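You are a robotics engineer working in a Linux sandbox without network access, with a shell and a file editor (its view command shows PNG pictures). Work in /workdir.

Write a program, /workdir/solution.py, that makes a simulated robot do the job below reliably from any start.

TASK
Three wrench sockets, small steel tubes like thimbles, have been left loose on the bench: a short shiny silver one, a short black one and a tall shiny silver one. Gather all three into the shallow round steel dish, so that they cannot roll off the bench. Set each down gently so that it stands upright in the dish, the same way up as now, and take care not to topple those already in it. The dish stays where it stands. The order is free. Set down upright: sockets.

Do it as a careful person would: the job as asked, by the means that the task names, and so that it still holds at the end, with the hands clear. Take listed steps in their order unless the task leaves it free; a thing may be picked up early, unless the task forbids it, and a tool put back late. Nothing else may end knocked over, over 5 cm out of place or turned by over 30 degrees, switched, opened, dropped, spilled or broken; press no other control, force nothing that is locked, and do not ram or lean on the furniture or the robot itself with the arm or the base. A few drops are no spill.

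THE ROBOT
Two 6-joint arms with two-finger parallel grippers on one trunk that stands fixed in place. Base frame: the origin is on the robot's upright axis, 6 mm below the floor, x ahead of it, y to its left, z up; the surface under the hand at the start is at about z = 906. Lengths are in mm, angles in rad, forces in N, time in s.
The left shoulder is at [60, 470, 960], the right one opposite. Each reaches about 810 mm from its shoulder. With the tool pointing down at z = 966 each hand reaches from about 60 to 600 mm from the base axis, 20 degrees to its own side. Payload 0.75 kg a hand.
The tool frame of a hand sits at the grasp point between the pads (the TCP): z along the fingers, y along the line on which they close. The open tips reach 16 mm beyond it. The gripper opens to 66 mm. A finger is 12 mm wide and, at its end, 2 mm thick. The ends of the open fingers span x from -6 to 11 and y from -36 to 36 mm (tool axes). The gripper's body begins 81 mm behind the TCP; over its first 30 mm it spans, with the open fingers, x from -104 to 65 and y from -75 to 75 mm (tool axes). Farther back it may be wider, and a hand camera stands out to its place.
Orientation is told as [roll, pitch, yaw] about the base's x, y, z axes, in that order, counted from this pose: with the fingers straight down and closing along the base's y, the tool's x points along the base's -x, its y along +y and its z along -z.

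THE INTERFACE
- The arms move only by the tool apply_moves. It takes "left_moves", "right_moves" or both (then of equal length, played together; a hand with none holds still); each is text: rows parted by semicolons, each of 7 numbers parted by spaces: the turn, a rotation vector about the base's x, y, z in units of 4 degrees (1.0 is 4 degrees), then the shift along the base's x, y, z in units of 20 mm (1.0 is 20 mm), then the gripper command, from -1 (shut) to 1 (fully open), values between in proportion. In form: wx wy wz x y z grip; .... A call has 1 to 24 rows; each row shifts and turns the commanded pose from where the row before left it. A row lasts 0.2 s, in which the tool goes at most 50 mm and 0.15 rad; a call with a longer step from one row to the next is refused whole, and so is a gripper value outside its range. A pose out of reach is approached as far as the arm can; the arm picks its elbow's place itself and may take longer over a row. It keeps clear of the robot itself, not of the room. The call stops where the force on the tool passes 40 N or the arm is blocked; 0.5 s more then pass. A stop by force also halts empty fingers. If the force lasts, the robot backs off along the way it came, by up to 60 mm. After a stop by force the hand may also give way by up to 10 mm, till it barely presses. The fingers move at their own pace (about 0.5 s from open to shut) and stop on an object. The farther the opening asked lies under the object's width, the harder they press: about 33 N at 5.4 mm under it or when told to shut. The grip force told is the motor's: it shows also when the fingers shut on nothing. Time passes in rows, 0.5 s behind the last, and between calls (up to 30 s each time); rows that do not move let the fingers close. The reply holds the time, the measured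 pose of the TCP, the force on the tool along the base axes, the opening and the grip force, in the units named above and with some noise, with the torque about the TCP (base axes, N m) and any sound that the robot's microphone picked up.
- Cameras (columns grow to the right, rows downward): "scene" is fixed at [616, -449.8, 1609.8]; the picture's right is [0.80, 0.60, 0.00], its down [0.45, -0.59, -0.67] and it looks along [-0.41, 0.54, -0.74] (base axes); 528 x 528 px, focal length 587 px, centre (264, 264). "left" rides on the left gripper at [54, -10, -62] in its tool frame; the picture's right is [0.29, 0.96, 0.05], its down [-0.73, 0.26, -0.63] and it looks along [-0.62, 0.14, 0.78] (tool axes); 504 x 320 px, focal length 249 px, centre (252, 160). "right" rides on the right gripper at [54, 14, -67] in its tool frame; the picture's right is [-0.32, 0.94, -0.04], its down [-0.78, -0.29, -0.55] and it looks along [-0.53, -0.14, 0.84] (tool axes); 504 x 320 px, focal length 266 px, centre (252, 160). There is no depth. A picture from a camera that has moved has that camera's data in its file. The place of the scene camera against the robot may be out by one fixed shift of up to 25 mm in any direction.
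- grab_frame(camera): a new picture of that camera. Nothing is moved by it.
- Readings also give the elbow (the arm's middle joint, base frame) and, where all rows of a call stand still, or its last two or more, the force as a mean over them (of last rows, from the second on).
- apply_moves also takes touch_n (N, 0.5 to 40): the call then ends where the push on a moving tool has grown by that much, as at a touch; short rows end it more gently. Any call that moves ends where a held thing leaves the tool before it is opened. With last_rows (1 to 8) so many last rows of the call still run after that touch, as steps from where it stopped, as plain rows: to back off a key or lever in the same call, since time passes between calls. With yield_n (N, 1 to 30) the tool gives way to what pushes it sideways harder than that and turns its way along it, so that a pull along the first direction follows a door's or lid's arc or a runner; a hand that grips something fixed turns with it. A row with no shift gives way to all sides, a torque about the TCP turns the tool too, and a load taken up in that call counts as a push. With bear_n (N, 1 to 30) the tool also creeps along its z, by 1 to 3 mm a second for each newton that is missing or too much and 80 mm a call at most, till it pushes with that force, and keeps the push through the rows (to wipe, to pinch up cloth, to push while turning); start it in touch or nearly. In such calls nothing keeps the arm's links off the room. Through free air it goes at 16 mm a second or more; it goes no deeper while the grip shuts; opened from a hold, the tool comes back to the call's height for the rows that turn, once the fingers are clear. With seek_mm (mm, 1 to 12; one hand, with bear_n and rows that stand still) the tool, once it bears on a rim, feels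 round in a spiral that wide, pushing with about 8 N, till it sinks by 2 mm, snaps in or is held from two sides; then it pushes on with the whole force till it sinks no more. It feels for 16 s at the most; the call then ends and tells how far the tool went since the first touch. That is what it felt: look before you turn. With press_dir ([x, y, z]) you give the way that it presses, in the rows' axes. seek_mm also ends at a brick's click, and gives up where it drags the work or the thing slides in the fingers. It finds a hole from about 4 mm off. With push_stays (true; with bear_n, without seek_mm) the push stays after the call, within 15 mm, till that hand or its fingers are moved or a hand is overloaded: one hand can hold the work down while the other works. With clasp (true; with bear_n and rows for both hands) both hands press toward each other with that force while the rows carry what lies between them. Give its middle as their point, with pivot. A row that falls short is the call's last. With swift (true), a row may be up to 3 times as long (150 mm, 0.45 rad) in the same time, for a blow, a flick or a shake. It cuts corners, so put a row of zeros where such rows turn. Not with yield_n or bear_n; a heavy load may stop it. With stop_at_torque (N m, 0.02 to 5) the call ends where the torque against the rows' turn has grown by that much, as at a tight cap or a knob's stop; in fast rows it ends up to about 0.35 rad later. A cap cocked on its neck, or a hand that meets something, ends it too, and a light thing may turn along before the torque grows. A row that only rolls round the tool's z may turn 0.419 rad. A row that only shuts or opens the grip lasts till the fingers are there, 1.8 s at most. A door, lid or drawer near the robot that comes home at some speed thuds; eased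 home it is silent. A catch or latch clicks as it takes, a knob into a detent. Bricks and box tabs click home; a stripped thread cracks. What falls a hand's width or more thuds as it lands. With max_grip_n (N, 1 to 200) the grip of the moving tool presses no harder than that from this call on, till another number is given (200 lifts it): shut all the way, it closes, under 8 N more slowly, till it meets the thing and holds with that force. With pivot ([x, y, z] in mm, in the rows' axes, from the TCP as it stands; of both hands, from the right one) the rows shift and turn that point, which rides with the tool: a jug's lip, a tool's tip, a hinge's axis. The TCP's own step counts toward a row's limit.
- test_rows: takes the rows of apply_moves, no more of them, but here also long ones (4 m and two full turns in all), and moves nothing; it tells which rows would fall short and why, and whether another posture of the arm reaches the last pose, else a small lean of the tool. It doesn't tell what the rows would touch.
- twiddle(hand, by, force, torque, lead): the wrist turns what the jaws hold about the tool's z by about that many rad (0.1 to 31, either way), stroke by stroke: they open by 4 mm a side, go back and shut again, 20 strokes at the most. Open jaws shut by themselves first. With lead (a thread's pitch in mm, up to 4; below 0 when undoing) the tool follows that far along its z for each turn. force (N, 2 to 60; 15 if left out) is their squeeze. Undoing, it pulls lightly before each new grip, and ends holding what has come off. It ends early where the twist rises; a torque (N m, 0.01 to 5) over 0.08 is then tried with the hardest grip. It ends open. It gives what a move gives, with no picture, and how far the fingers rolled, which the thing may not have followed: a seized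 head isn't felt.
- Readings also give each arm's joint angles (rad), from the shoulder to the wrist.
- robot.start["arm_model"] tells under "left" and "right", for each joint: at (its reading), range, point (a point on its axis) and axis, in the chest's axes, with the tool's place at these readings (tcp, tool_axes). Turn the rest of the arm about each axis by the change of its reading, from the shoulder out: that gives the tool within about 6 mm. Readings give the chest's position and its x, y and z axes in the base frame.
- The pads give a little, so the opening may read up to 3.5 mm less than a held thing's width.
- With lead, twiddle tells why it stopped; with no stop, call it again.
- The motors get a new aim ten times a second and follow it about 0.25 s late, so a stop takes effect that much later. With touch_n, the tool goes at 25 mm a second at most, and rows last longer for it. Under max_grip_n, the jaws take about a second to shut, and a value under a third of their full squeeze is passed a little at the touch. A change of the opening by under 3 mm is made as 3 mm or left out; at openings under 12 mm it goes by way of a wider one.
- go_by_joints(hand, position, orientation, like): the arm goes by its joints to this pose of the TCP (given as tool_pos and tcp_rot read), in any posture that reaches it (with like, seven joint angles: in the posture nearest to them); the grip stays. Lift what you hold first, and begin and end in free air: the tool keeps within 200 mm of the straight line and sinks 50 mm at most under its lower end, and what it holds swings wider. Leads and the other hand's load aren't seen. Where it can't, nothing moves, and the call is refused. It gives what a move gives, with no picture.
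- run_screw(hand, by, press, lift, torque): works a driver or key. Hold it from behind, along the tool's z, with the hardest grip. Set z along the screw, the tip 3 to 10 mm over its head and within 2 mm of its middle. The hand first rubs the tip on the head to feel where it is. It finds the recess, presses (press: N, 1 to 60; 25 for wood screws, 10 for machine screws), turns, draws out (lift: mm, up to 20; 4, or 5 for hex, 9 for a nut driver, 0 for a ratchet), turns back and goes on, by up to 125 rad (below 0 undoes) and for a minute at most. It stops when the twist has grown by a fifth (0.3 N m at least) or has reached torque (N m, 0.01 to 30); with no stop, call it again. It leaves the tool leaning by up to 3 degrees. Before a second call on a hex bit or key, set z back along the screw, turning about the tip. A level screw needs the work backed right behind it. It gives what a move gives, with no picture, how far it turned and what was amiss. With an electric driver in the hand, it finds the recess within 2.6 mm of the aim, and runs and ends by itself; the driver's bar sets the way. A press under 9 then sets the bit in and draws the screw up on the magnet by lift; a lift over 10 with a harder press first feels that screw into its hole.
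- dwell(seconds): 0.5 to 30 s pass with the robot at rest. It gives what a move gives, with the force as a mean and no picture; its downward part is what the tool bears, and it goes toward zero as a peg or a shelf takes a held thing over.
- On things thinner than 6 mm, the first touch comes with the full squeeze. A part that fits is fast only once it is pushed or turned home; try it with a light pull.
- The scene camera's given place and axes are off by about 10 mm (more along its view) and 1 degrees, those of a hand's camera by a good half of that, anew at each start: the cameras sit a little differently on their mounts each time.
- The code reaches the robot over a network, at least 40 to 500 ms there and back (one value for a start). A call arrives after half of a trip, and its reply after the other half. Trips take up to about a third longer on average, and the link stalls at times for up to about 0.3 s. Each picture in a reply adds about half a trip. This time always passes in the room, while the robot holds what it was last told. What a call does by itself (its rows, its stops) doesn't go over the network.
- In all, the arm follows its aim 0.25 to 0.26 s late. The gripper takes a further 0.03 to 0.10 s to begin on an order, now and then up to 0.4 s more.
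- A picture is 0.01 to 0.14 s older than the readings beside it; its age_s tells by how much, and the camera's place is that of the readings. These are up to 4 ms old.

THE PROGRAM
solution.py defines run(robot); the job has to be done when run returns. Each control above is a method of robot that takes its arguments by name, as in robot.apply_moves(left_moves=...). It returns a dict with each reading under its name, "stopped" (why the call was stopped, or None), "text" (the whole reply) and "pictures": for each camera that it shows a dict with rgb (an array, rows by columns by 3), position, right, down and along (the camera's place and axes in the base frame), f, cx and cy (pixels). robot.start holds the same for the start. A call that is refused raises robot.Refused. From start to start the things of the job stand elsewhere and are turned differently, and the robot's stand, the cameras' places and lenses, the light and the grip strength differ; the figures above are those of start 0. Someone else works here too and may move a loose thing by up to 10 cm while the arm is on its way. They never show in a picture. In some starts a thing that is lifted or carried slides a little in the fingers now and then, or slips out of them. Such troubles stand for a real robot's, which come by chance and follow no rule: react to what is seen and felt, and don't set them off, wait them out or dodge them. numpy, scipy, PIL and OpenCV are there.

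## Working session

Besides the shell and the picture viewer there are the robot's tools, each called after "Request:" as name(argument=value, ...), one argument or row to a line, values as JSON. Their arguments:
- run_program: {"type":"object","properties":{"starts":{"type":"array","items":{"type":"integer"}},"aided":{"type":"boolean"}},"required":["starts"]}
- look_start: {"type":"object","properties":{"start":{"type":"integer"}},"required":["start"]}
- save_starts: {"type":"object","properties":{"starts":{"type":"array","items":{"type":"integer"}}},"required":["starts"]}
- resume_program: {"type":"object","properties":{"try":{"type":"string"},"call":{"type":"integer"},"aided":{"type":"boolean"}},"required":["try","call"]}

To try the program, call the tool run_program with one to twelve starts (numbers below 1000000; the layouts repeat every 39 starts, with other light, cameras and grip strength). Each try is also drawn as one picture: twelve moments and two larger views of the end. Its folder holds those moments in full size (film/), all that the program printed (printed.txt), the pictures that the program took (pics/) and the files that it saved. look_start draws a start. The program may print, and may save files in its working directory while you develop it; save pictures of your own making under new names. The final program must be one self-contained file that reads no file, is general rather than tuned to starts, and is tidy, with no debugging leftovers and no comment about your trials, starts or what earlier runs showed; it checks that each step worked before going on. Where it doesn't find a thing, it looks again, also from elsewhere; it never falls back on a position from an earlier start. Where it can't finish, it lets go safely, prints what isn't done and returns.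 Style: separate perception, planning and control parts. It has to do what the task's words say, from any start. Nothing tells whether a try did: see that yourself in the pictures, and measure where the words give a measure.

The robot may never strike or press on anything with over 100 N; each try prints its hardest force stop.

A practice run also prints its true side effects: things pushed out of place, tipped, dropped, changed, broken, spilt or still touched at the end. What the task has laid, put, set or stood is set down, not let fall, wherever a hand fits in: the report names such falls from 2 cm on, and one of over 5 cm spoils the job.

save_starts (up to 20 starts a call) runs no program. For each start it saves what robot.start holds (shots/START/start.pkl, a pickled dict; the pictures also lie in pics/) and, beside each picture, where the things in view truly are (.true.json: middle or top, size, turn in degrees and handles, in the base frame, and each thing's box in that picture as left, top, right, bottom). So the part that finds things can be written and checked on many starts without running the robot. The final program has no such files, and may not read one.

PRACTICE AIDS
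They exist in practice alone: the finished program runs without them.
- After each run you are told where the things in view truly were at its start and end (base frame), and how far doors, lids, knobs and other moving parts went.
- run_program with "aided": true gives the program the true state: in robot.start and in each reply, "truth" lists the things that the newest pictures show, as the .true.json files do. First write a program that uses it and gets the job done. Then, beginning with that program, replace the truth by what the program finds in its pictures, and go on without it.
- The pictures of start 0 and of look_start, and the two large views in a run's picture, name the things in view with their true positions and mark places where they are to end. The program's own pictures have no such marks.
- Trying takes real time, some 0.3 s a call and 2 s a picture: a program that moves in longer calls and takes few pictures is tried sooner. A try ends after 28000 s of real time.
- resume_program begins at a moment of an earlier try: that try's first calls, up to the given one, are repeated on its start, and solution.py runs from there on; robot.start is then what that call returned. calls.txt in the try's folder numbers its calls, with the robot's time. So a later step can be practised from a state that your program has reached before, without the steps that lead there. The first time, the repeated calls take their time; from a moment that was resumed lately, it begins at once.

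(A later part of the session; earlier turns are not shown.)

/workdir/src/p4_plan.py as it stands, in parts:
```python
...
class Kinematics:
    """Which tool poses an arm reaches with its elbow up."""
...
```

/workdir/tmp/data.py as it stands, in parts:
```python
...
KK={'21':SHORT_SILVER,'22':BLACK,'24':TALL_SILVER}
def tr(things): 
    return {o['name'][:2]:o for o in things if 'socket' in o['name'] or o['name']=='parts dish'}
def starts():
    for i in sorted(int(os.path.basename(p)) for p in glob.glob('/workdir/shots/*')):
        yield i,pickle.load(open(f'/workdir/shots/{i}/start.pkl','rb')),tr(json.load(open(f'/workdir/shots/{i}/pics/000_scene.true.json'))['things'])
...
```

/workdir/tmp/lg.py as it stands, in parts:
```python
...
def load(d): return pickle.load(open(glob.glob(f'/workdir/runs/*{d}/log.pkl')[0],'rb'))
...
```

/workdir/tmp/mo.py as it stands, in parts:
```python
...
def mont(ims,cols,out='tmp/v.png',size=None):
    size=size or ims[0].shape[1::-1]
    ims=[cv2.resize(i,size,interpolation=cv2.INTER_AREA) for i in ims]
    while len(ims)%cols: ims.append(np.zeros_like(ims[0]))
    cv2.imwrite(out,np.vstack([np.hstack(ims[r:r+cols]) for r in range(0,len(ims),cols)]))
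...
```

```bash
cd /workdir && cat src/p5_arm.py
```

```text
# ----------------------------------------------------------------------------- control

TRAVEL_HEIGHT = 130.0
LOOKING_LEAN = np.radians(28)
LOOKING_TWIST = np.radians(150)
PAD_MIDDLE = np.array([2.6, 0.0, 1.4])
SHOULDER_LAG = (-0.004, 0.038)


class Setback(Exception):
    """A step did not work out, so the job has to be looked at afresh."""


class Arm:
    """Moves one arm by what its motors read, corrected by what its camera has shown."""

    def __init__(self, robot, hand):
        self.robot, self.hand = robot, hand
        self.kinematics = Kinematics(robot.start, hand)
        self.read_pose = tool_pose(robot.start, hand)
        self.width = robot.start[hand + "_gripper_width"]
        self.camera = HandCamera(robot.start["pictures"][hand], *self.read_pose)
        self.camera.calibrate(robot.start["pictures"][hand], self.width)
        self.opening = FULL_OPENING
        self.bench_height = ROUGH_BENCH_HEIGHT
        self.tilt = np.zeros(3)
        self.lag = 0.0
        self.load = None

    def heading(self, tcp):
        return Rotation.from_rotvec(self.kinematics.bearing(tcp)[..., None] * UP)

    def tilt_turn(self, tcp):
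        """How the hand is truly turned against its reading; the tilt swings with the arm."""
        return Rotation.from_rotvec(self.heading(tcp).apply(self.tilt))

    @property
    def tcp(self):
        return self.read_pose[0] - self.bench_height * UP

    @property
    def tool(self):
        return self.tilt_turn(self.tcp).as_matrix() @ self.read_pose[1]

    @property
    def pose(self):
        roll, lean, yaw = Rotation.from_matrix(self.tool @ TOOL_DOWN).as_euler("xyz")
        twist = (yaw - self.kinematics.bearing(self.tcp) + np.pi) % (2 * np.pi) - np.pi
        return Pose(self.tcp, twist, lean, roll)

    @property
    def held(self):
        """Where the load, which is kept in the tool frame, now is."""
        return replace(self.load, top=self.tcp + self.tool @ self.load.top,
                       axis=self.tool @ self.load.axis)

    def hold(self, socket):
        self.load = replace(socket, top=(socket.top - self.tcp) @ self.tool,
                            axis=socket.axis @ self.tool)

    def look(self):
        picture = self.robot.grab_frame(camera=self.hand)["pictures"][self.hand]
        self.read_pose = self.camera.read_tool_pose(picture)
        if self.width > 55 and self.camera.quality < 0.98:
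            self.camera.calibrate(picture, self.width)
        return self.camera.view(picture, self.tcp, self.tool, self.width)

    def learn_tilt(self, sightings, point):
        """Add a sighting of a still point, and fit the tilt that keeps it from seeming to drift.

        Gives the point as it lies with the new tilt.
        """
        offset = self.tilt_turn(self.tcp).inv().apply(point - self.tcp)
        sightings.append([*(self.tcp + offset)[:2], offset[2]])
        spread = np.array(sightings) - np.mean(sightings, axis=0)
        heading, inertia = self.heading(self.tcp), 200.0
        slope = np.cross(heading.apply(self.tilt), UP)[:2]
        slope = (inertia * slope - spread[:, 2] @ spread[:, :2]) / (inertia + spread[:, 2] @ spread[:, 2])
        self.tilt = np.clip(heading.inv().apply(np.cross(UP, [*slope, 0])), -0.14, 0.14)
        return self.tcp + self.tilt_turn(self.tcp).apply(offset)

    def play(self, turns, shifts):
        grip = 2 * self.opening / FULL_OPENING - 1
        rows = []
        for turn, shift in zip(turns, shifts):
            parts = int(max(np.linalg.norm(turn) / 0.145, np.linalg.norm(shift) / 48)) + 1
            row = (*np.degrees(turn) / 4 / parts, *shift / 20 / parts, grip)
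            rows += [" ".join(f"{value:.4f}" for value in row)] * parts
        for first in range(0, len(rows), 24):
            reply = self.robot.apply_moves(**{self.hand + "_moves": ";".join(rows[first:first + 24])})
            self.read_pose = tool_pose(reply, self.hand)
            self.width = reply[self.hand + "_gripper_width"]
            if reply["stopped"]:
                self.lag = 0.0
                raise Setback(f"the {self.hand} arm was stopped: {reply['stopped']}")
            if self.load and not self.grips(self.load.kind):
                raise Setback(f"the {self.load.kind.name} has left the fingers")

    def grips(self, kind):
        return self.opening == 0 and -7 < self.width - 2 * kind.radius < 4

    def set_opening(self, opening):
        self.opening = opening
        self.play(np.zeros((2, 3)), np.zeros((2, 3)))

    def follow(self, way):
        """Go through the poses, aiming ahead of the shoulder by what its friction holds back."""
        lags = [self.lag]
        for raising in np.diff(self.kinematics.posture(way)[0]):
            lags.append(np.clip(lags[-1] + 5 * raising, *SHOULDER_LAG))
        self.lag = lags[-1]
        hinges = unit(np.cross(self.kinematics.wrist(way), UP))
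        ahead = Rotation.from_rotvec(np.array(lags)[:, None] * hinges)
        tools = (ahead * self.tilt_turn(way.position).inv()
                 * Rotation.from_matrix(self.kinematics.orientation(way)))
        self.play((tools[1:] * tools[:-1].inv()).as_rotvec(),
                  np.diff(ahead.apply(way.position - self.kinematics.shoulder), axis=0))

    def move(self, goal):
        """Go straight to the goal, or as near as the arm reaches, easing in and out."""
        kinematics, start = self.kinematics, self.pose
        goal = kinematics.within_reach(goal, kinematics.span + 4)
        shares = np.linspace(0, 1, 30)
        way = between(start, goal, shares)
        tools = Rotation.from_matrix(kinematics.orientation(way))
        efforts = np.max([np.linalg.norm(np.diff(way.position, axis=0), axis=1) / (16 if self.load else 26),
                          (tools[1:] * tools[:-1].inv()).magnitude() / 0.085,
                          abs(np.diff(kinematics.posture(way)[1])) / (0.07 * kinematics.posture(way)[1][1:] + 0.005)], axis=0)
        done = np.cumsum([0, *efforts + 1e-6])
        eased = (1 - np.cos(np.linspace(0, np.pi, int(done[-1]) + 2))) / 2
        self.follow(between(start, goal, np.interp(eased * done[-1], done, shares)))

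    def shift(self, offset):
        self.move(replace(self.pose, position=self.tcp + offset))

    def rise(self, height):
        """Go straight up till the TCP is at least this high."""
        goal = replace(self.pose, position=np.array([*self.tcp[:2], height + 3]))
        for _ in range(6):
            if self.tcp[2] >= height - 3:
                return
            self.move(goal)
        raise Setback(f"the {self.hand} arm does not rise")

    def park(self, twist=None):
        """Stand aside, high in front of the shoulder."""
        place = (self.kinematics.shoulder * [1, 0.95, 0]) + [235, 0, 210]
        if level_distance(self.tcp, place) > 40 or twist is not None:
            self.rise(TRAVEL_HEIGHT - 15)
            self.move(Pose(place, self.pose.twist if twist is None else twist, np.radians(10)))

    def hover(self, point, twist, lean, height=TRAVEL_HEIGHT):
        """Travel to above the point, clear of all that stands on the bench."""
        if abs(twist - self.pose.twist) > 2.2:
            self.park()
            self.park(twist)
        self.rise(TRAVEL_HEIGHT - 15)
        goal = Pose(np.array([*point[:2], height]), twist, lean)
        self.move(self.kinematics.within_reach(goal, self.kinematics.span - 8))

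    def lower(self, point, target, tolerance=1.5):
        """Bring a point of the tool frame down onto the target, keeping over it all the way."""
        for _ in range(14):
            error = target - self.tcp - self.tool @ point
            aside = np.hypot(*error[:2])
            if aside < tolerance and error[2] > -2:
                return
            error[2] = 0 if aside > 5 else np.clip(0.9 * error[2], -18, 0)
            self.shift(error)
        if aside > 4 or error[2] < -4:
            raise Setback(f"the {self.hand} arm does not get to its aim")

    def touch_down(self, ground):
        """Let the load sink in small steps till what is under it keeps the arm from following."""
        heights = [self.held.base[2] - ground]
        while heights[-1] > -18:
            self.shift(-2.5 * UP)
            heights.append(self.held.base[2] - ground)
            if len(heights) > 3 and heights[-4] - heights[-1] < 2.0 and heights[-1] < 10:
                return
            if len(heights) > 7 and heights[-8] - heights[-1] < 4.0:
                break
        raise Setback("the socket found no footing where it was expected")
```

```bash
cd /workdir && cat src/p6_job.py src/z_dev.py tmp/exp_drop.py
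```

```text
class Job:
    """Looks, plans and moves one socket at a time till all stand in the dish."""

    def __init__(self, robot):
        self.robot = robot
        self.arms = {hand: Arm(robot, hand) for hand in HANDS}
        self.bench = Bench()
        self.scene_shift = -ROUGH_BENCH_HEIGHT * UP

    def use(self, hand):
        """This hand's arm, with the other one out of its way."""
        self.arms[other_hand(hand)].park()
        return self.arms[hand]

    def nearest_arm(self, point):
        return self.use(min(HANDS, key=lambda hand: level_distance(
            point, self.arms[hand].kinematics.shoulder)))

    def park_all(self):
        for arm in self.arms.values():
            arm.park()

    def scene_view(self):
        picture = self.robot.grab_frame(camera="scene")["pictures"]["scene"]
        position, axes = camera_pose(picture)
        view = View(picture, position + self.scene_shift, axes)
        for arm in self.arms.values():
            if arm.load:
                view.hide(arm.held.hull(), margin=12)
        return view

    def view_from_above(self, arm, point, height):
        arm.hover(point, np.copysign(LOOKING_TWIST, arm.pose.twist), LOOKING_LEAN, height)
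        return arm.look()

    def search_views(self):
        """Views of the whole bench: the scene camera's, then the hands' from place to place."""
        self.park_all()
        yield self.scene_view()
        for x, y in ((400, 260), (480, 100), (340, 80), (400, -220), (480, -80), (340, -60)):
            point = np.array([x, y, 0.0])
            yield self.view_from_above(self.nearest_arm(point), point, 210)

    def locate_dish(self):
        """Find the dish, measure it from close by, and set the scene camera right by it."""
        dish = next(filter(None, map(find_dish, self.search_views())), None)
        if dish is None:
            raise Setback("the dish is nowhere to be seen")
        rough, sightings = dish, []
        arm = self.nearest_arm(dish.base)
        for height in (170, 115):
            view = self.view_from_above(arm, dish.base, height)
            dish = find_dish(view, around(dish.base, 80))
            if dish is None:
                raise Setback("the dish is not where it seemed to be")
            base = view.position + (dish.base - view.position) * rough.radius / dish.radius
            base = arm.learn_tilt(sightings, base)
            arm.bench_height += base[2]
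            dish = Dish(base * [1, 1, 0], rough.radius)
        self.scene_shift += dish.base - rough.base
        self.bench.dish = dish

    def locate_sockets(self):
        self.bench.note(self.scene_view(), KINDS)
        views = self.search_views()
        while len(self.bench.sockets) < len(KINDS) and (view := next(views, None)):
            self.bench.note(view, KINDS, sharp_within=120)

    def plan(self, waiting):
        kinematics = {hand: arm.kinematics for hand, arm in self.arms.items()}
        transfer = Planner(kinematics, self.bench.dish, self.bench.sockets,
                           shared_spots(kinematics)).next_transfer(waiting)[1]
        if transfer is None:
            raise Setback("no hand can bring what is left to the dish")
        return transfer

    def sight(self, arm, kind, sightings):
        """Look down at a socket and take its place anew, and the hand's errors with it."""
        view = arm.look()
        expected = self.bench.sockets.pop(kind)
        seen = track_mouth(view, expected, 10 if sightings else 26)
        if seen.score < 0.75:
            self.bench.note(view, KINDS)
            raise Setback(f"the {kind.name} is not where it was")
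        top = arm.learn_tilt(sightings, seen.top)
        arm.bench_height += top[2] - expected.top[2]
        self.bench.sockets[kind] = replace(seen, top=np.array([*top[:2], expected.top[2]]))
        if self.bench.note(view, set(KINDS) - {kind}):
            raise Setback("a socket has been moved")
        return self.bench.sockets[kind]

    def pick(self, arm, transfer):
        kind, sightings = transfer.kind, []
        socket = self.bench.sockets[kind]
        in_dish = self.bench.dish.covers(socket.base)
        arm.rise(TRAVEL_HEIGHT - 15)
        arm.opening = release_opening(kind) if in_dish else approach_opening(kind)
        arm.hover(socket.top, transfer.pick_twist, transfer.lean, max(TRAVEL_HEIGHT, socket.top[2] + 85))
        socket = self.sight(arm, kind, sightings)
        for gap in (55, 30):
            arm.move(Pose(socket.top + gap * UP, transfer.pick_twist, transfer.lean))
            socket = self.sight(arm, kind, sightings)
        arm.lower(PAD_MIDDLE, socket.top + 18 * UP, 3)
        socket = self.sight(arm, kind, sightings)
        arm.lower(PAD_MIDDLE, socket.top - kind.grip_depth * UP)
        socket = self.sight(arm, kind, sightings)
        arm.lower(PAD_MIDDLE, socket.top - kind.grip_depth * UP, 2.5)
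        arm.set_opening(0)
        del self.bench.sockets[kind]
        if not arm.grips(kind):
            raise Setback(f"the fingers missed the {kind.name}")
        arm.hold(socket)
        self.check_load(arm)

    def check_load(self, arm):
        """See how the socket sits in the fingers; gives the view with the socket blanked."""
        view = arm.look()
        seen = track_mouth(view, arm.held, 8)
        if seen.score > 0.55:
            arm.hold(seen)
        view.hide(arm.held.hull())
        return view

    def carry(self, arm, transfer):
        bench = self.bench
        arm.rise(arm.tcp[2] + 30)
        self.check_load(arm)
        bench.note(self.scene_view(), set(KINDS) - {transfer.kind})
        goal = Pose(transfer.target, transfer.place_twist, transfer.lean)
        goal.position = transfer.target - arm.kinematics.orientation(goal) @ arm.load.base
        goal.position[2] = carry_height(arm.kinematics, arm.pose, goal, arm.load.hull(), arm.width,
                                        [bench.dish, *bench.sockets.values()])
        arm.rise(goal.position[2])
        arm.move(goal)

    def set_down(self, arm, transfer):
        bench, kind = self.bench, transfer.kind
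        from_dish = (transfer.target - bench.dish.base) * [1, 1, 0]
        target = transfer.target
        for gap in (36, 12):
            view = self.check_load(arm)
            if transfer.into_dish:
                for socket in bench.gathered():
                    view.hide(socket.hull())
                dish = fit_dish(view, bench.dish, 14 if gap > 20 else 5, freedom=0.1)
                if dish.score < 0.43:
                    raise Setback("the dish is not where it was")
                bench.set_dish(dish)
                target = dish.floor + from_dish
            arm.lower(arm.load.base, target + gap * UP)
        arm.touch_down(target[2])
        arm.shift(3 * UP)
        stood = Socket(kind, arm.held.top)
        arm.load = None
        arm.set_opening(release_opening(kind))
        arm.rise(stood.top[2] + 25)
        arm.rise(TRAVEL_HEIGHT - 15)
        view = arm.look()
        seen = track_mouth(view, stood, 12)
        if seen.score < 0.7:
            raise Setback(f"the {kind.name} does not stand where it was set down")
        bench.sockets[kind] = bench.settle(view, seen)
        bench.note(view, set(KINDS) - {kind}, sharp_within=100)

    def recover(self):
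        for arm in self.arms.values():
            if arm.load and arm.grips(arm.load.kind):
                arm.lower(arm.load.base, arm.held.base * [1, 1, 0] + 14 * UP, 4)
                arm.touch_down(self.bench.ground(arm.held.base))
            arm.load = None
            if arm.opening == 0:
                arm.set_opening(48)
            arm.rise(TRAVEL_HEIGHT)

    def step(self):
        """Do the next piece of the job; tells whether all is done."""
        if self.bench.dish is None:
            self.locate_dish()
        if not self.bench.waiting():
            self.park_all()
        self.locate_sockets()
        waiting = [kind for kind in self.bench.waiting() if kind in self.bench.sockets]
        if not waiting:
            return True
        transfer = self.plan(waiting)
        arm = self.use(transfer.hand)
        self.pick(arm, transfer)
        self.carry(arm, transfer)
        self.set_down(arm, transfer)
        return False

    def work(self):
        for _ in range(12):
            try:
                if self.step():
                    break
            except Setback as setback:
                print(f"Looking again: {setback}."[:110])
                try:
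                    self.recover()
                except Setback:
                    break
        self.park_all()
        for kind in self.bench.waiting():
            print(f"Not done: the {kind.name} does not stand in the dish.")


def run(robot):
    Job(robot).work()


import pickle as _pickle, sys as _sys
_job_run = run


class _Recorder:
    def __init__(self, robot):
        self._robot, self.Refused = robot, robot.Refused
        self.log = [("start", "", {}, robot.start)]
        self.start = {k: v for k, v in robot.start.items() if k != "truth"}

    def __getattr__(self, name):
        def call(**kw):
            f, names = _sys._getframe(1), []
            while f and f.f_code.co_name != "work":
                names.append(f.f_code.co_name)
                f = f.f_back
            try:
                reply = getattr(self._robot, name)(**kw)
            except self.Refused as e:
                self.log.append((name, ">".join(names[::-1]), kw, {"refused": str(e)}))
                raise
            self.log.append((name, ">".join(names[::-1]), kw, reply))
            return {k: v for k, v in reply.items() if k != "truth"}
        return call


def run(robot):
    recorder = _Recorder(robot)
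    try:
        _job_run(recorder)
    finally:
        _pickle.dump(recorder.log, open("log.pkl", "wb"))


def _job_run(robot):
    job = Job(robot); rng = np.random.default_rng(int(abs(robot.start['left_tool_pos'][0]) * 10))
    job.locate_dish(); job.locate_sockets()
    def truth(kind):
        for e in robot.log[::-1]:
            for o in e[3].get('truth') or []:
                if o['name'][:5] == {SHORT_SILVER: '21 mm', BLACK: '22 mm', TALL_SILVER: '24 mm'}[kind]: return o
    todo = list(KINDS)
    for _ in range(6):
        if not todo: break
        try:
            job.bench.note(job.scene_view(), todo)
            t = job.plan([k for k in todo if k in job.bench.sockets]); arm = job.use(t.hand); job.pick(arm, t)
            todo.remove(t.kind); mode = len(todo)
            if mode == 1 and t.into_dish: job.carry(arm, t)
            else: arm.rise(arm.tcp[2] + 30)
            if mode < 2: arm.move(replace(arm.pose, roll=rng.choice([-1, 1]) * 0.45))
            arm.look(); before = truth(t.kind)
            arm.load = None; arm.set_opening(arm.width + (3.2 if mode == 2 else 8)); robot.dwell(seconds=2)
        except Setback as e:
            print(str(e)[:60]); job.recover()
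            if t.kind in todo: continue
        arm.rise(120); arm.opening = 66; arm.park(); job.scene_view(); o = truth(t.kind)
        print(t.kind.name[:5], mode, np.subtract(o['centre'], before['centre']), o['tilt'])
        c = np.array(o['centre']) * [1, 1, 0]
        if o['tilt'] < 20 or o['centre'][2] < 880:
            job.bench.sockets[t.kind] = Socket(t.kind, c + t.kind.height * UP); continue
        arm = job.nearest_arm(c); side = np.sign(arm.pose.twist); arm.opening = 66
        try:
            for h, tw, le in ((180, 150, 28), (120, 150, 28), (95, 100, 10), (90, 150, 0), (80, 150, 35)):
                arm.hover(c, side * np.radians(tw), np.radians(le), h); arm.look()
        except Setback as e: print(str(e)[:60])
        arm.rise(125)
    job.park_all(); job.scene_view()
```

```bash
cd /workdir/tmp && cat data.py lg.py replay.py pics.py pl.py; ls ../runs
```

```text
import pickle,glob,json,sys,os,time,numpy as np,cv2
sys.path.insert(0,'/workdir/tmp')
np.set_printoptions(linewidth=220,suppress=True,precision=2)
for f in sorted(glob.glob('/workdir/src/p*.py')): exec(compile(open(f).read(),f,'exec'))
from mo import mont
KK={'21':SHORT_SILVER,'22':BLACK,'24':TALL_SILVER}
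def tr(things): 
    return {o['name'][:2]:o for o in things if 'socket' in o['name'] or o['name']=='parts dish'}
def starts():
    for i in sorted(int(os.path.basename(p)) for p in glob.glob('/workdir/shots/*')):
        yield i,pickle.load(open(f'/workdir/shots/{i}/start.pkl','rb')),tr(json.load(open(f'/workdir/shots/{i}/pics/000_scene.true.json'))['things'])
def show(v,tag=''):
    im=v.rgb[:,:,::-1].copy();im[np.isnan(v.tone),0]=120;cv2.putText(im,str(tag),(3,14),0,0.5,(0,255,255),1);return im
def dots(im,px,col=(0,0,255),r=1):
    for a in px.reshape(-1,2): cv2.circle(im,tuple(np.round(np.clip(a,-1e4,1e4)).astype(int)),r,col,-1)
from data import *
def load(d): return pickle.load(open(glob.glob(f'/workdir/runs/*{d}/log.pkl')[0],'rb'))
def dump(d,a=0,b=999,pat=''):
    L=load(d);T={}
    for n,(name,st,kw,r) in enumerate(L):
        if r.get('truth'): 
            T2=tr(r['truth']);ch={k:o for k,o in T2.items() if k not in T or np.abs(np.subtract(o['centre'],T[k]['centre'])).max()>0.9 or abs(o.get('tilt',0)-T[k].get('tilt',0))>0.9};T.update(T2)
        else: ch={}
        if not(a<=n<=b) or pat not in st:continue
        st=st.replace('step>','').replace('>play','')
        if name=='apply_moves':
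            h=[k for k in kw if 'moves' in k][0][:-6];rows=np.array([x.split() for x in kw[h+'_moves'].split(';')],float)
            if 'refused' in r: print(n,st,r);continue
            print(n,st,h[0],f"t{r['time_s']:.0f} n{len(rows)} d",np.round(rows[:,3:6].sum(0)*20,1),'p',np.round(np.subtract(r[h+'_tool_pos'],[0,0,903]),1),'F',np.round(r[h+'_ft_force']).astype(int),'w',r[h+'_gripper_width'],(r['stopped'] or '')[10:70],[l for l in r['text'].split('\n') if 'sound' in l.lower() or 'heard' in l.lower()] or '')
        else: print(n,st,kw.get('camera'),' '.join(f"{k}:{np.subtract(o['centre'],[0,0,903])} t{o.get('tilt')}" for k,o in ch.items()))
if __name__=='__main__': dump(sys.argv[1],*[int(x) for x in sys.argv[2:4]],*sys.argv[4:])
from lg import *
class Done(Exception):pass
class Fake:
    class Refused(Exception):pass
    def __init__(s,L):s.L=L;s.start=L[0][3];s.n=0
    def __getattr__(s,name):
        def call(**kw):
            s.n+=1
            if s.n>=len(s.L) or s.L[s.n][0]!=name:raise Done(s.n)
            if 'refused' in s.L[s.n][3]: raise s.Refused()
            return s.L[s.n][3]
        return call
def replay(d,hooks,own=True):
    """hooks: name -> f(n,args,result)"""
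    G={'__name__':'data'};exec(open(glob.glob(f'/workdir/runs/*{d}/solution.py')[0] if own else '/workdir/solution.py').read(),G);r=Fake(load(d))
    for k,h in hooks.items():
        holder,attr=(G[k.split('.')[0]],k.split('.')[1]) if '.' in k else (None,k)
        def mk(f,h):
            def w(*a,**kw): x=f(*a,**kw);h(r.n,a,x);return x
            return w
        if holder: setattr(holder,attr,mk(getattr(holder,attr),h))
        else: G[k]=mk(G[k],h)
    G['print']=lambda *a:print('  ##',r.n,*a)
    try:G['_job_run'](r)
    except (Done,Fake.Refused) as e:print('ended',e,len(r.L))
from lg import *
ims=[]
for a in sys.argv[1:]:
    d,ns=a.split(':');L=load(d)
    for n in map(int,ns.split(',')):
        r=L[n][3];im=list(r['pictures'].values())[0]['rgb'][:,:,::-1].copy()
        if im.shape[0]>400: im=im[190:510,12:516].copy()
        cv2.putText(im,f'{d} {n}',(3,14),0,0.5,(0,255,255),1);ims.append(im)
mont(ims,3,'v.png')
from data import *
for i,st,T in starts():
    if i>=39:break
    arms={h:Kinematics(st,h) for h in HANDS}
    dish=Dish(np.array([*T['pa']['centre'][:2],0.]),T['pa']['size'][0]*.383)
    S={K:Socket(K,np.array([*T[k]['centre'][:2],K.height])) for k,K in KK.items()}
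    spots=grid((340,-160,541,161),0,20.);spots=spots[np.all([level_distance(spots,a.shoulder)<690 for a in arms.values()],0)]
    w=list(KINDS);s=f'{i:2d} ';t0=time.time()
    for n in range(8):
        if not w:break
        c,t=Planner(arms,dish,S,spots).next_transfer(w)
        if t is None: s+='NONE';break
        s+=f"{c:.0f}:{t.kind.name[:2]} {t.hand[0]} {np.degrees(t.lean):.0f} {np.degrees(t.pick_twist):.0f}>{np.degrees(t.place_twist):.0f} "+(f"a{np.degrees(np.arctan2(*(t.target-dish.base)[1::-1])):.0f}" if t.into_dish else str(t.target[:2]))+' | '
        S[t.kind]=Socket(t.kind,t.target+t.kind.height*UP)
        if t.into_dish:w.remove(t.kind)
    print(s,f'{time.time()-t0:.0f}s')
002_start0
003_start1
003_start15
003_start2
003_start9
005_start13
005_start14
005_start2
005_start4
005_start5
005_start7
006_start0
006_start2
007_start1
007_start10
007_start11
007_start12
007_start15
007_start3
007_start4
007_start5
007_start6
007_start7
007_start8
007_start9
008_start10
008_start13
008_start14
008_start15
008_start16
008_start17
008_start18
008_start19
008_start3
008_start8
009_start40
009_start42
009_start45
009_start49
009_start50
009_start51
009_start55
009_start56
```

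```bash
cd /workdir/tmp && for d in 009_start40 009_start42 009_start45 009_start49 009_start50 009_start51 009_start55; do echo == $d; python3 - <<EOF
from lg import *
L=load('$d');T={}
out=[]
for n,(name,st,kw,r) in enumerate(L):
    if r.get('truth'):
        T2=tr(r['truth'])
        if name=='grab_frame':
            ly=[k for k,o in T2.items() if k!='pa' and o.get('tilt',0)>60]
            if ly: out.append(f"{n}{kw['camera'][0]}:{'/'.join(ly)}")
print(' '.join(out))
EOF
done
```

```text
== 009_start40
60s:24 62l:24 64l:24 66l:24 70l:24 73l:24 76s:24 82l:24 84l:24 86l:24 88l:24 91l:24 93l:24 96l:24 101s:24 102s:24
== 009_start42
55s:22 57l:22 59l:22 61l:22 64l:22 67l:22 70s:22 72l:22 74l:22 76l:22 79l:22 82l:22 84l:22 87l:22 92s:22/24 94l:22/24 96l:22/24 98l:22/24 101l:22/24 104l:22/24 108s:22/24
== 009_start45
56s:22 58l:22 60l:22 62l:22 66l:22 69l:22 71s:22 73l:22 75l:22 77l:22 79l:22 83l:22 85l:22 88l:22 93s:22 94s:22
== 009_start49
62s:24 64l:24 66l:24 68l:24 71l:24 74l:24 76s:24 81r:24 83s:24 85r:24 87r:24 89r:24 93r:24 96r:24 98r:24 102r:24 107s:22/24 109r:22/24 111r:22/24 113r:22/24 116r:22/24 119r:22/24 122s:22/24
== 009_start50
35s:21 37l:21 39l:21 41l:21 44l:21 47l:21 49s:21 52r:21 54r:21 56r:21 58r:21 62r:21 64r:21 66r:21 67s:21 71r:21 77s:21/22 79l:21/22 81l:21/22 83l:21/22 86l:21/22 89l:21/22 91s:21/22 93l:21/22 95l:21/22 97l:21/22 99l:21/22 103l:21/22 105l:21/22 109l:21/22 114s:21/22 115s:21/22
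== 009_start51
70s:22 72l:22 74l:22 76l:22 79l:22 82l:22 85s:22 91l:22 93l:22 95l:22 97l:22 102l:22 104l:22 107l:22 112s:22 113s:22
== 009_start55
90s:22 92r:22 94r:22 96r:22 99r:22 102r:22 105s:22
```

```bash
cd /workdir/tmp && python3 pics.py 009_start40:60,62,66 009_start42:92,57,64 009_start42:94,96,104 009_start49:107,111,119
```

```text
(no output)
```

View /workdir/tmp/v.png

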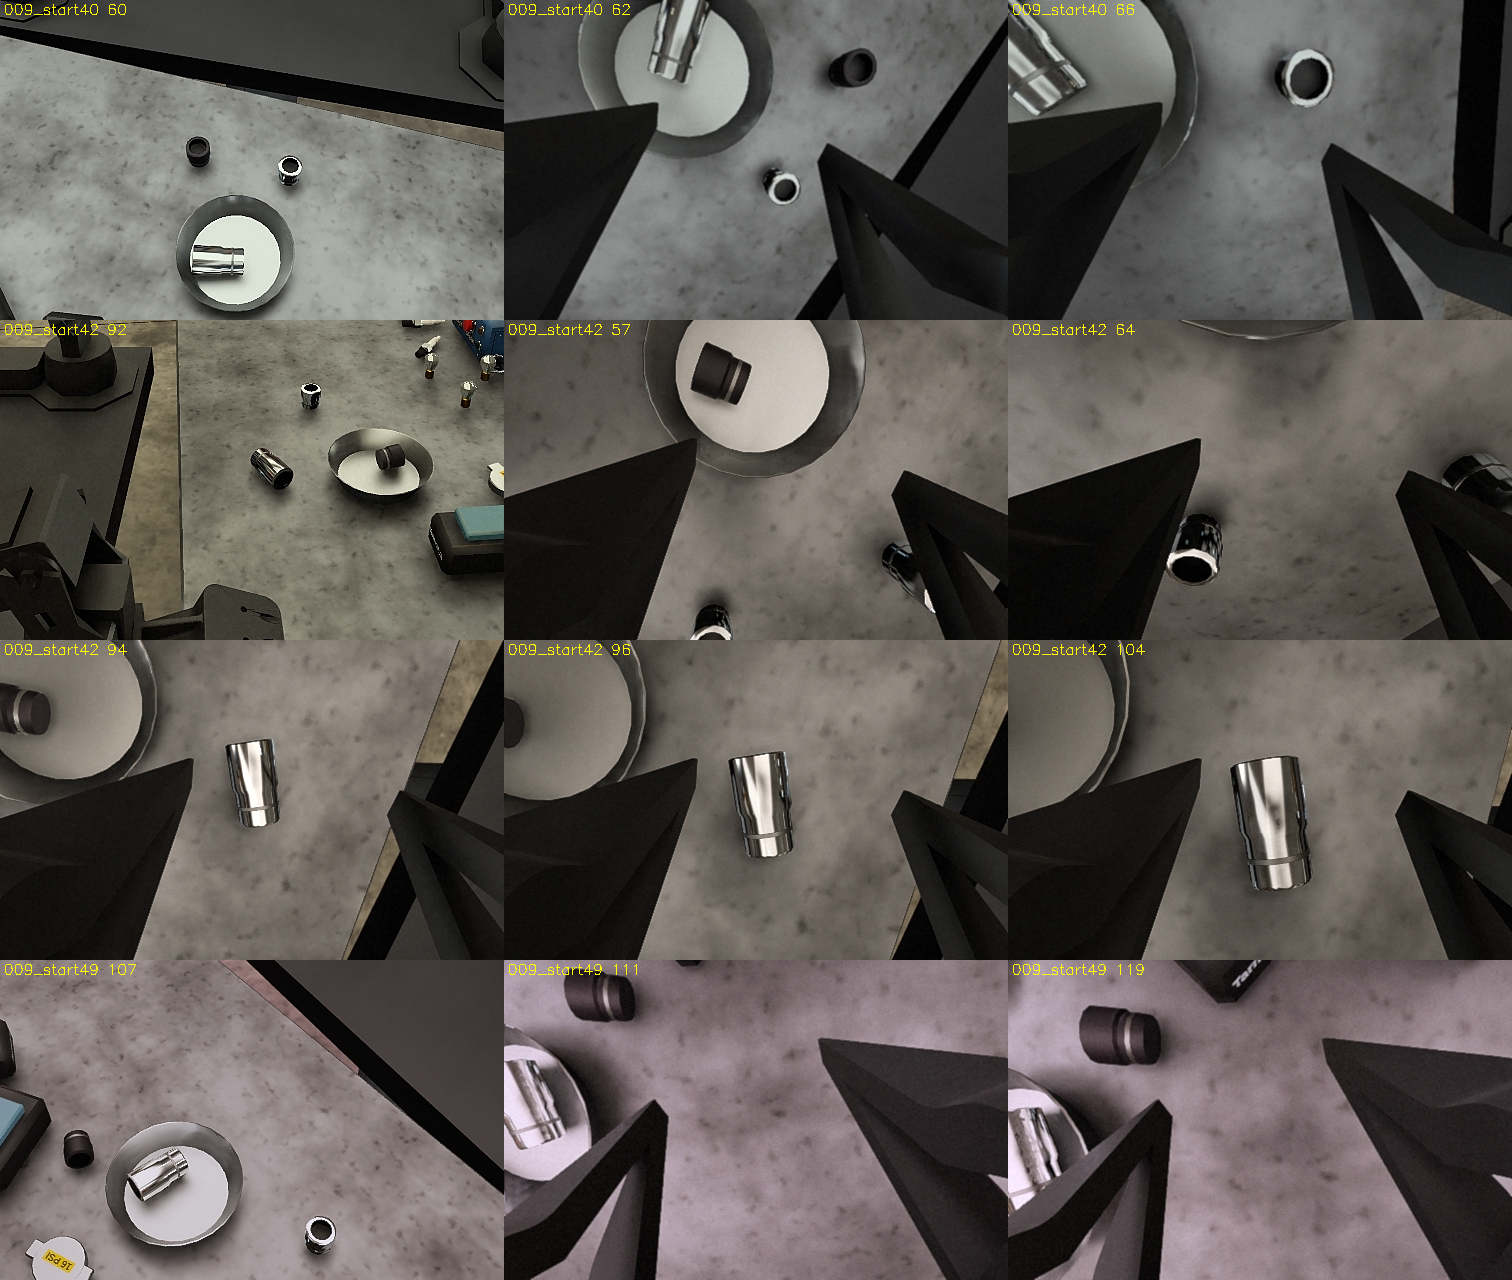

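```bash
cd /workdir/tmp && python3 pics.py 009_start45:56,58,69 009_start50:35,39,47 009_start50:77,81,89 009_start51:70,74 009_start55:94
```

```text
(no output)
```

View /workdir/tmp/v.png

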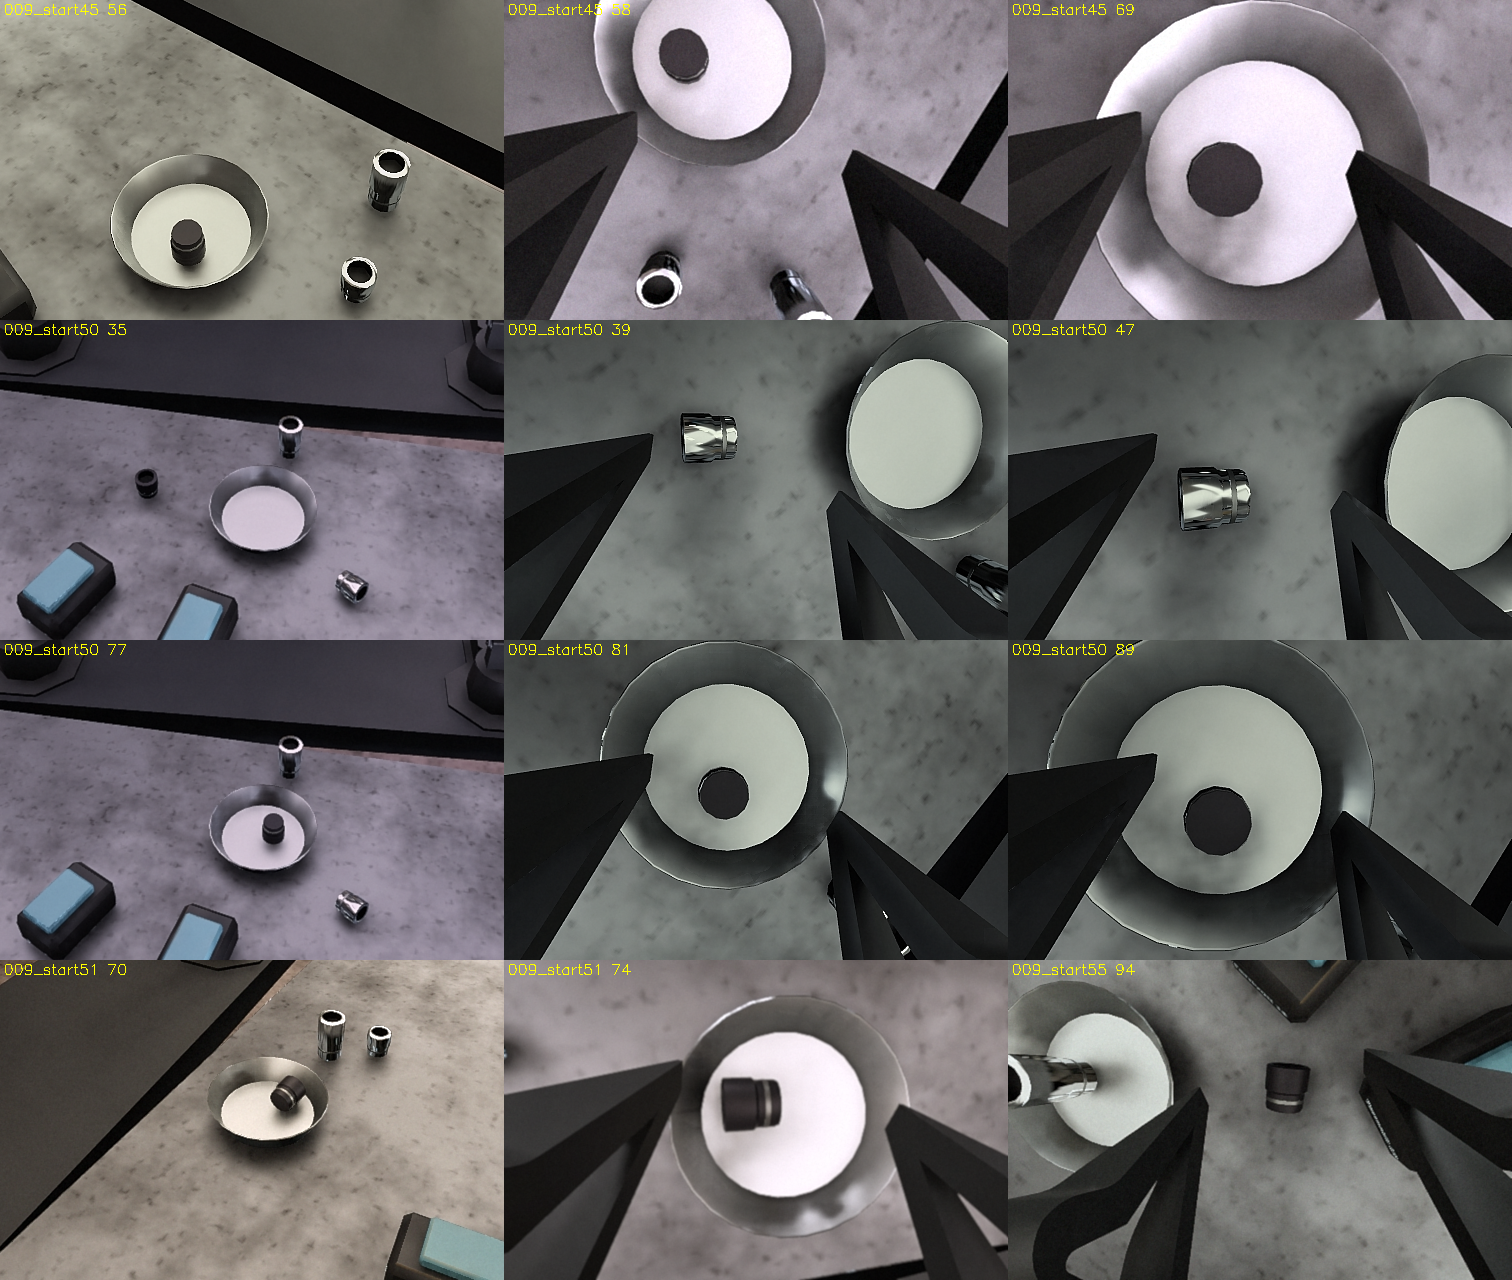

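```bash
cd /workdir/tmp && python3 - <<'EOF'
from lg import *
ims=[]
for d,n,c in (('009_start42',104,(264,182)),('009_start50',47,(206,178)),('009_start49',119,(112,75)),('009_start51',74,(247,143))):
    im=list(load(d)[n][3]['pictures'].values())[0]['rgb'][:,:,::-1]
    h=75 if n==104 else 50
    ims.append(cv2.resize(im[c[1]-h:c[1]+h,c[0]-h:c[0]+h],(400,400),interpolation=cv2.INTER_CUBIC))
mont(ims,4,'v.png')
S={k:[] for k in KK}
for i,st,T in starts():
    for k in KK: S[k].append(T[k]['size'])
for k in KK: print(k,np.min(S[k],0),np.max(S[k],0))
for d in ('009_start40','009_start42','009_start49','009_start50','009_start51','009_start55','008_start13','008_start15','008_start18','007_start15'):
    L=load(d);T={}
    for e in L:
        if e[3].get('truth'):T.update(tr(e[3]['truth']))
    print(d,[(k,o['centre'],o['size'],o.get('yaw'),o['tilt']) for k,o in T.items() if o.get('tilt',0)>20])
st=next(starts())[1];k=Kinematics(st,'left');print(k.upper,k.fore,k.hand_length,k.shoulder,st['arm_model']['left']['range'])
EOF
```

```text
21 [33. 33. 34.] [33. 33. 34.]
22 [34. 34. 35.] [34. 34. 35.]
24 [37. 37. 64.] [37. 37. 64.]
009_start40 [('24', [555.0, 44.0, 922.0], [37.0, 37.0, 64.0], -160.0, 86)]
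009_start42 [('22', [596.0, 128.0, 921.0], [34.0, 34.0, 35.0], -93.0, 85), ('24', [419.0, 107.0, 918.0], [37.0, 37.0, 64.0], -147.0, 87)]
009_start49 [('22', [623.0, -9.0, 915.0], [34.0, 34.0, 35.0], 165.0, 82), ('24', [563.0, 79.0, 920.0], [37.0, 37.0, 64.0], -87.0, 86)]
009_start50 [('21', [616.0, 184.0, 923.0], [33.0, 33.0, 34.0], 137.0, 82), ('22', [502.0, 68.0, 928.0], [34.0, 34.0, 35.0], 102.0, 180)]
009_start51 [('22', [406.0, 17.0, 928.0], [34.0, 34.0, 35.0], 151.0, 85)]
009_start55 [('22', [598.0, -203.0, 916.0], [34.0, 34.0, 35.0], 127.0, 83)]
008_start13 [('22', [538.0, 51.0, 918.0], [34.0, 34.0, 35.0], -99.0, 82)]
008_start15 [('21', [482.0, -24.0, 918.0], [33.0, 33.0, 34.0], -62.0, 82)]
008_start18 [('21', [375.0, 170.0, 908.0], [33.0, 33.0, 34.0], 155.0, 82)]
007_start15 [('21', [523.0, 190.0, 918.0], [33.0, 33.0, 34.0], 165.0, 85), ('24', [550.0, 101.0, 920.0], [37.0, 37.0, 64.0], 168.0, 86)]
305.8447155011837 300.0123330798252 199.71061564173297 [ 60.2 470.1  57.1] [[-3.05433, 3.05433], [-1.81514, 1.22173], [0.0, 0.0], [0.03491, 3.10669], [-3.05433, 3.05433], [-1.8326, 2.19911], [-3.05433, 3.05433]]
```

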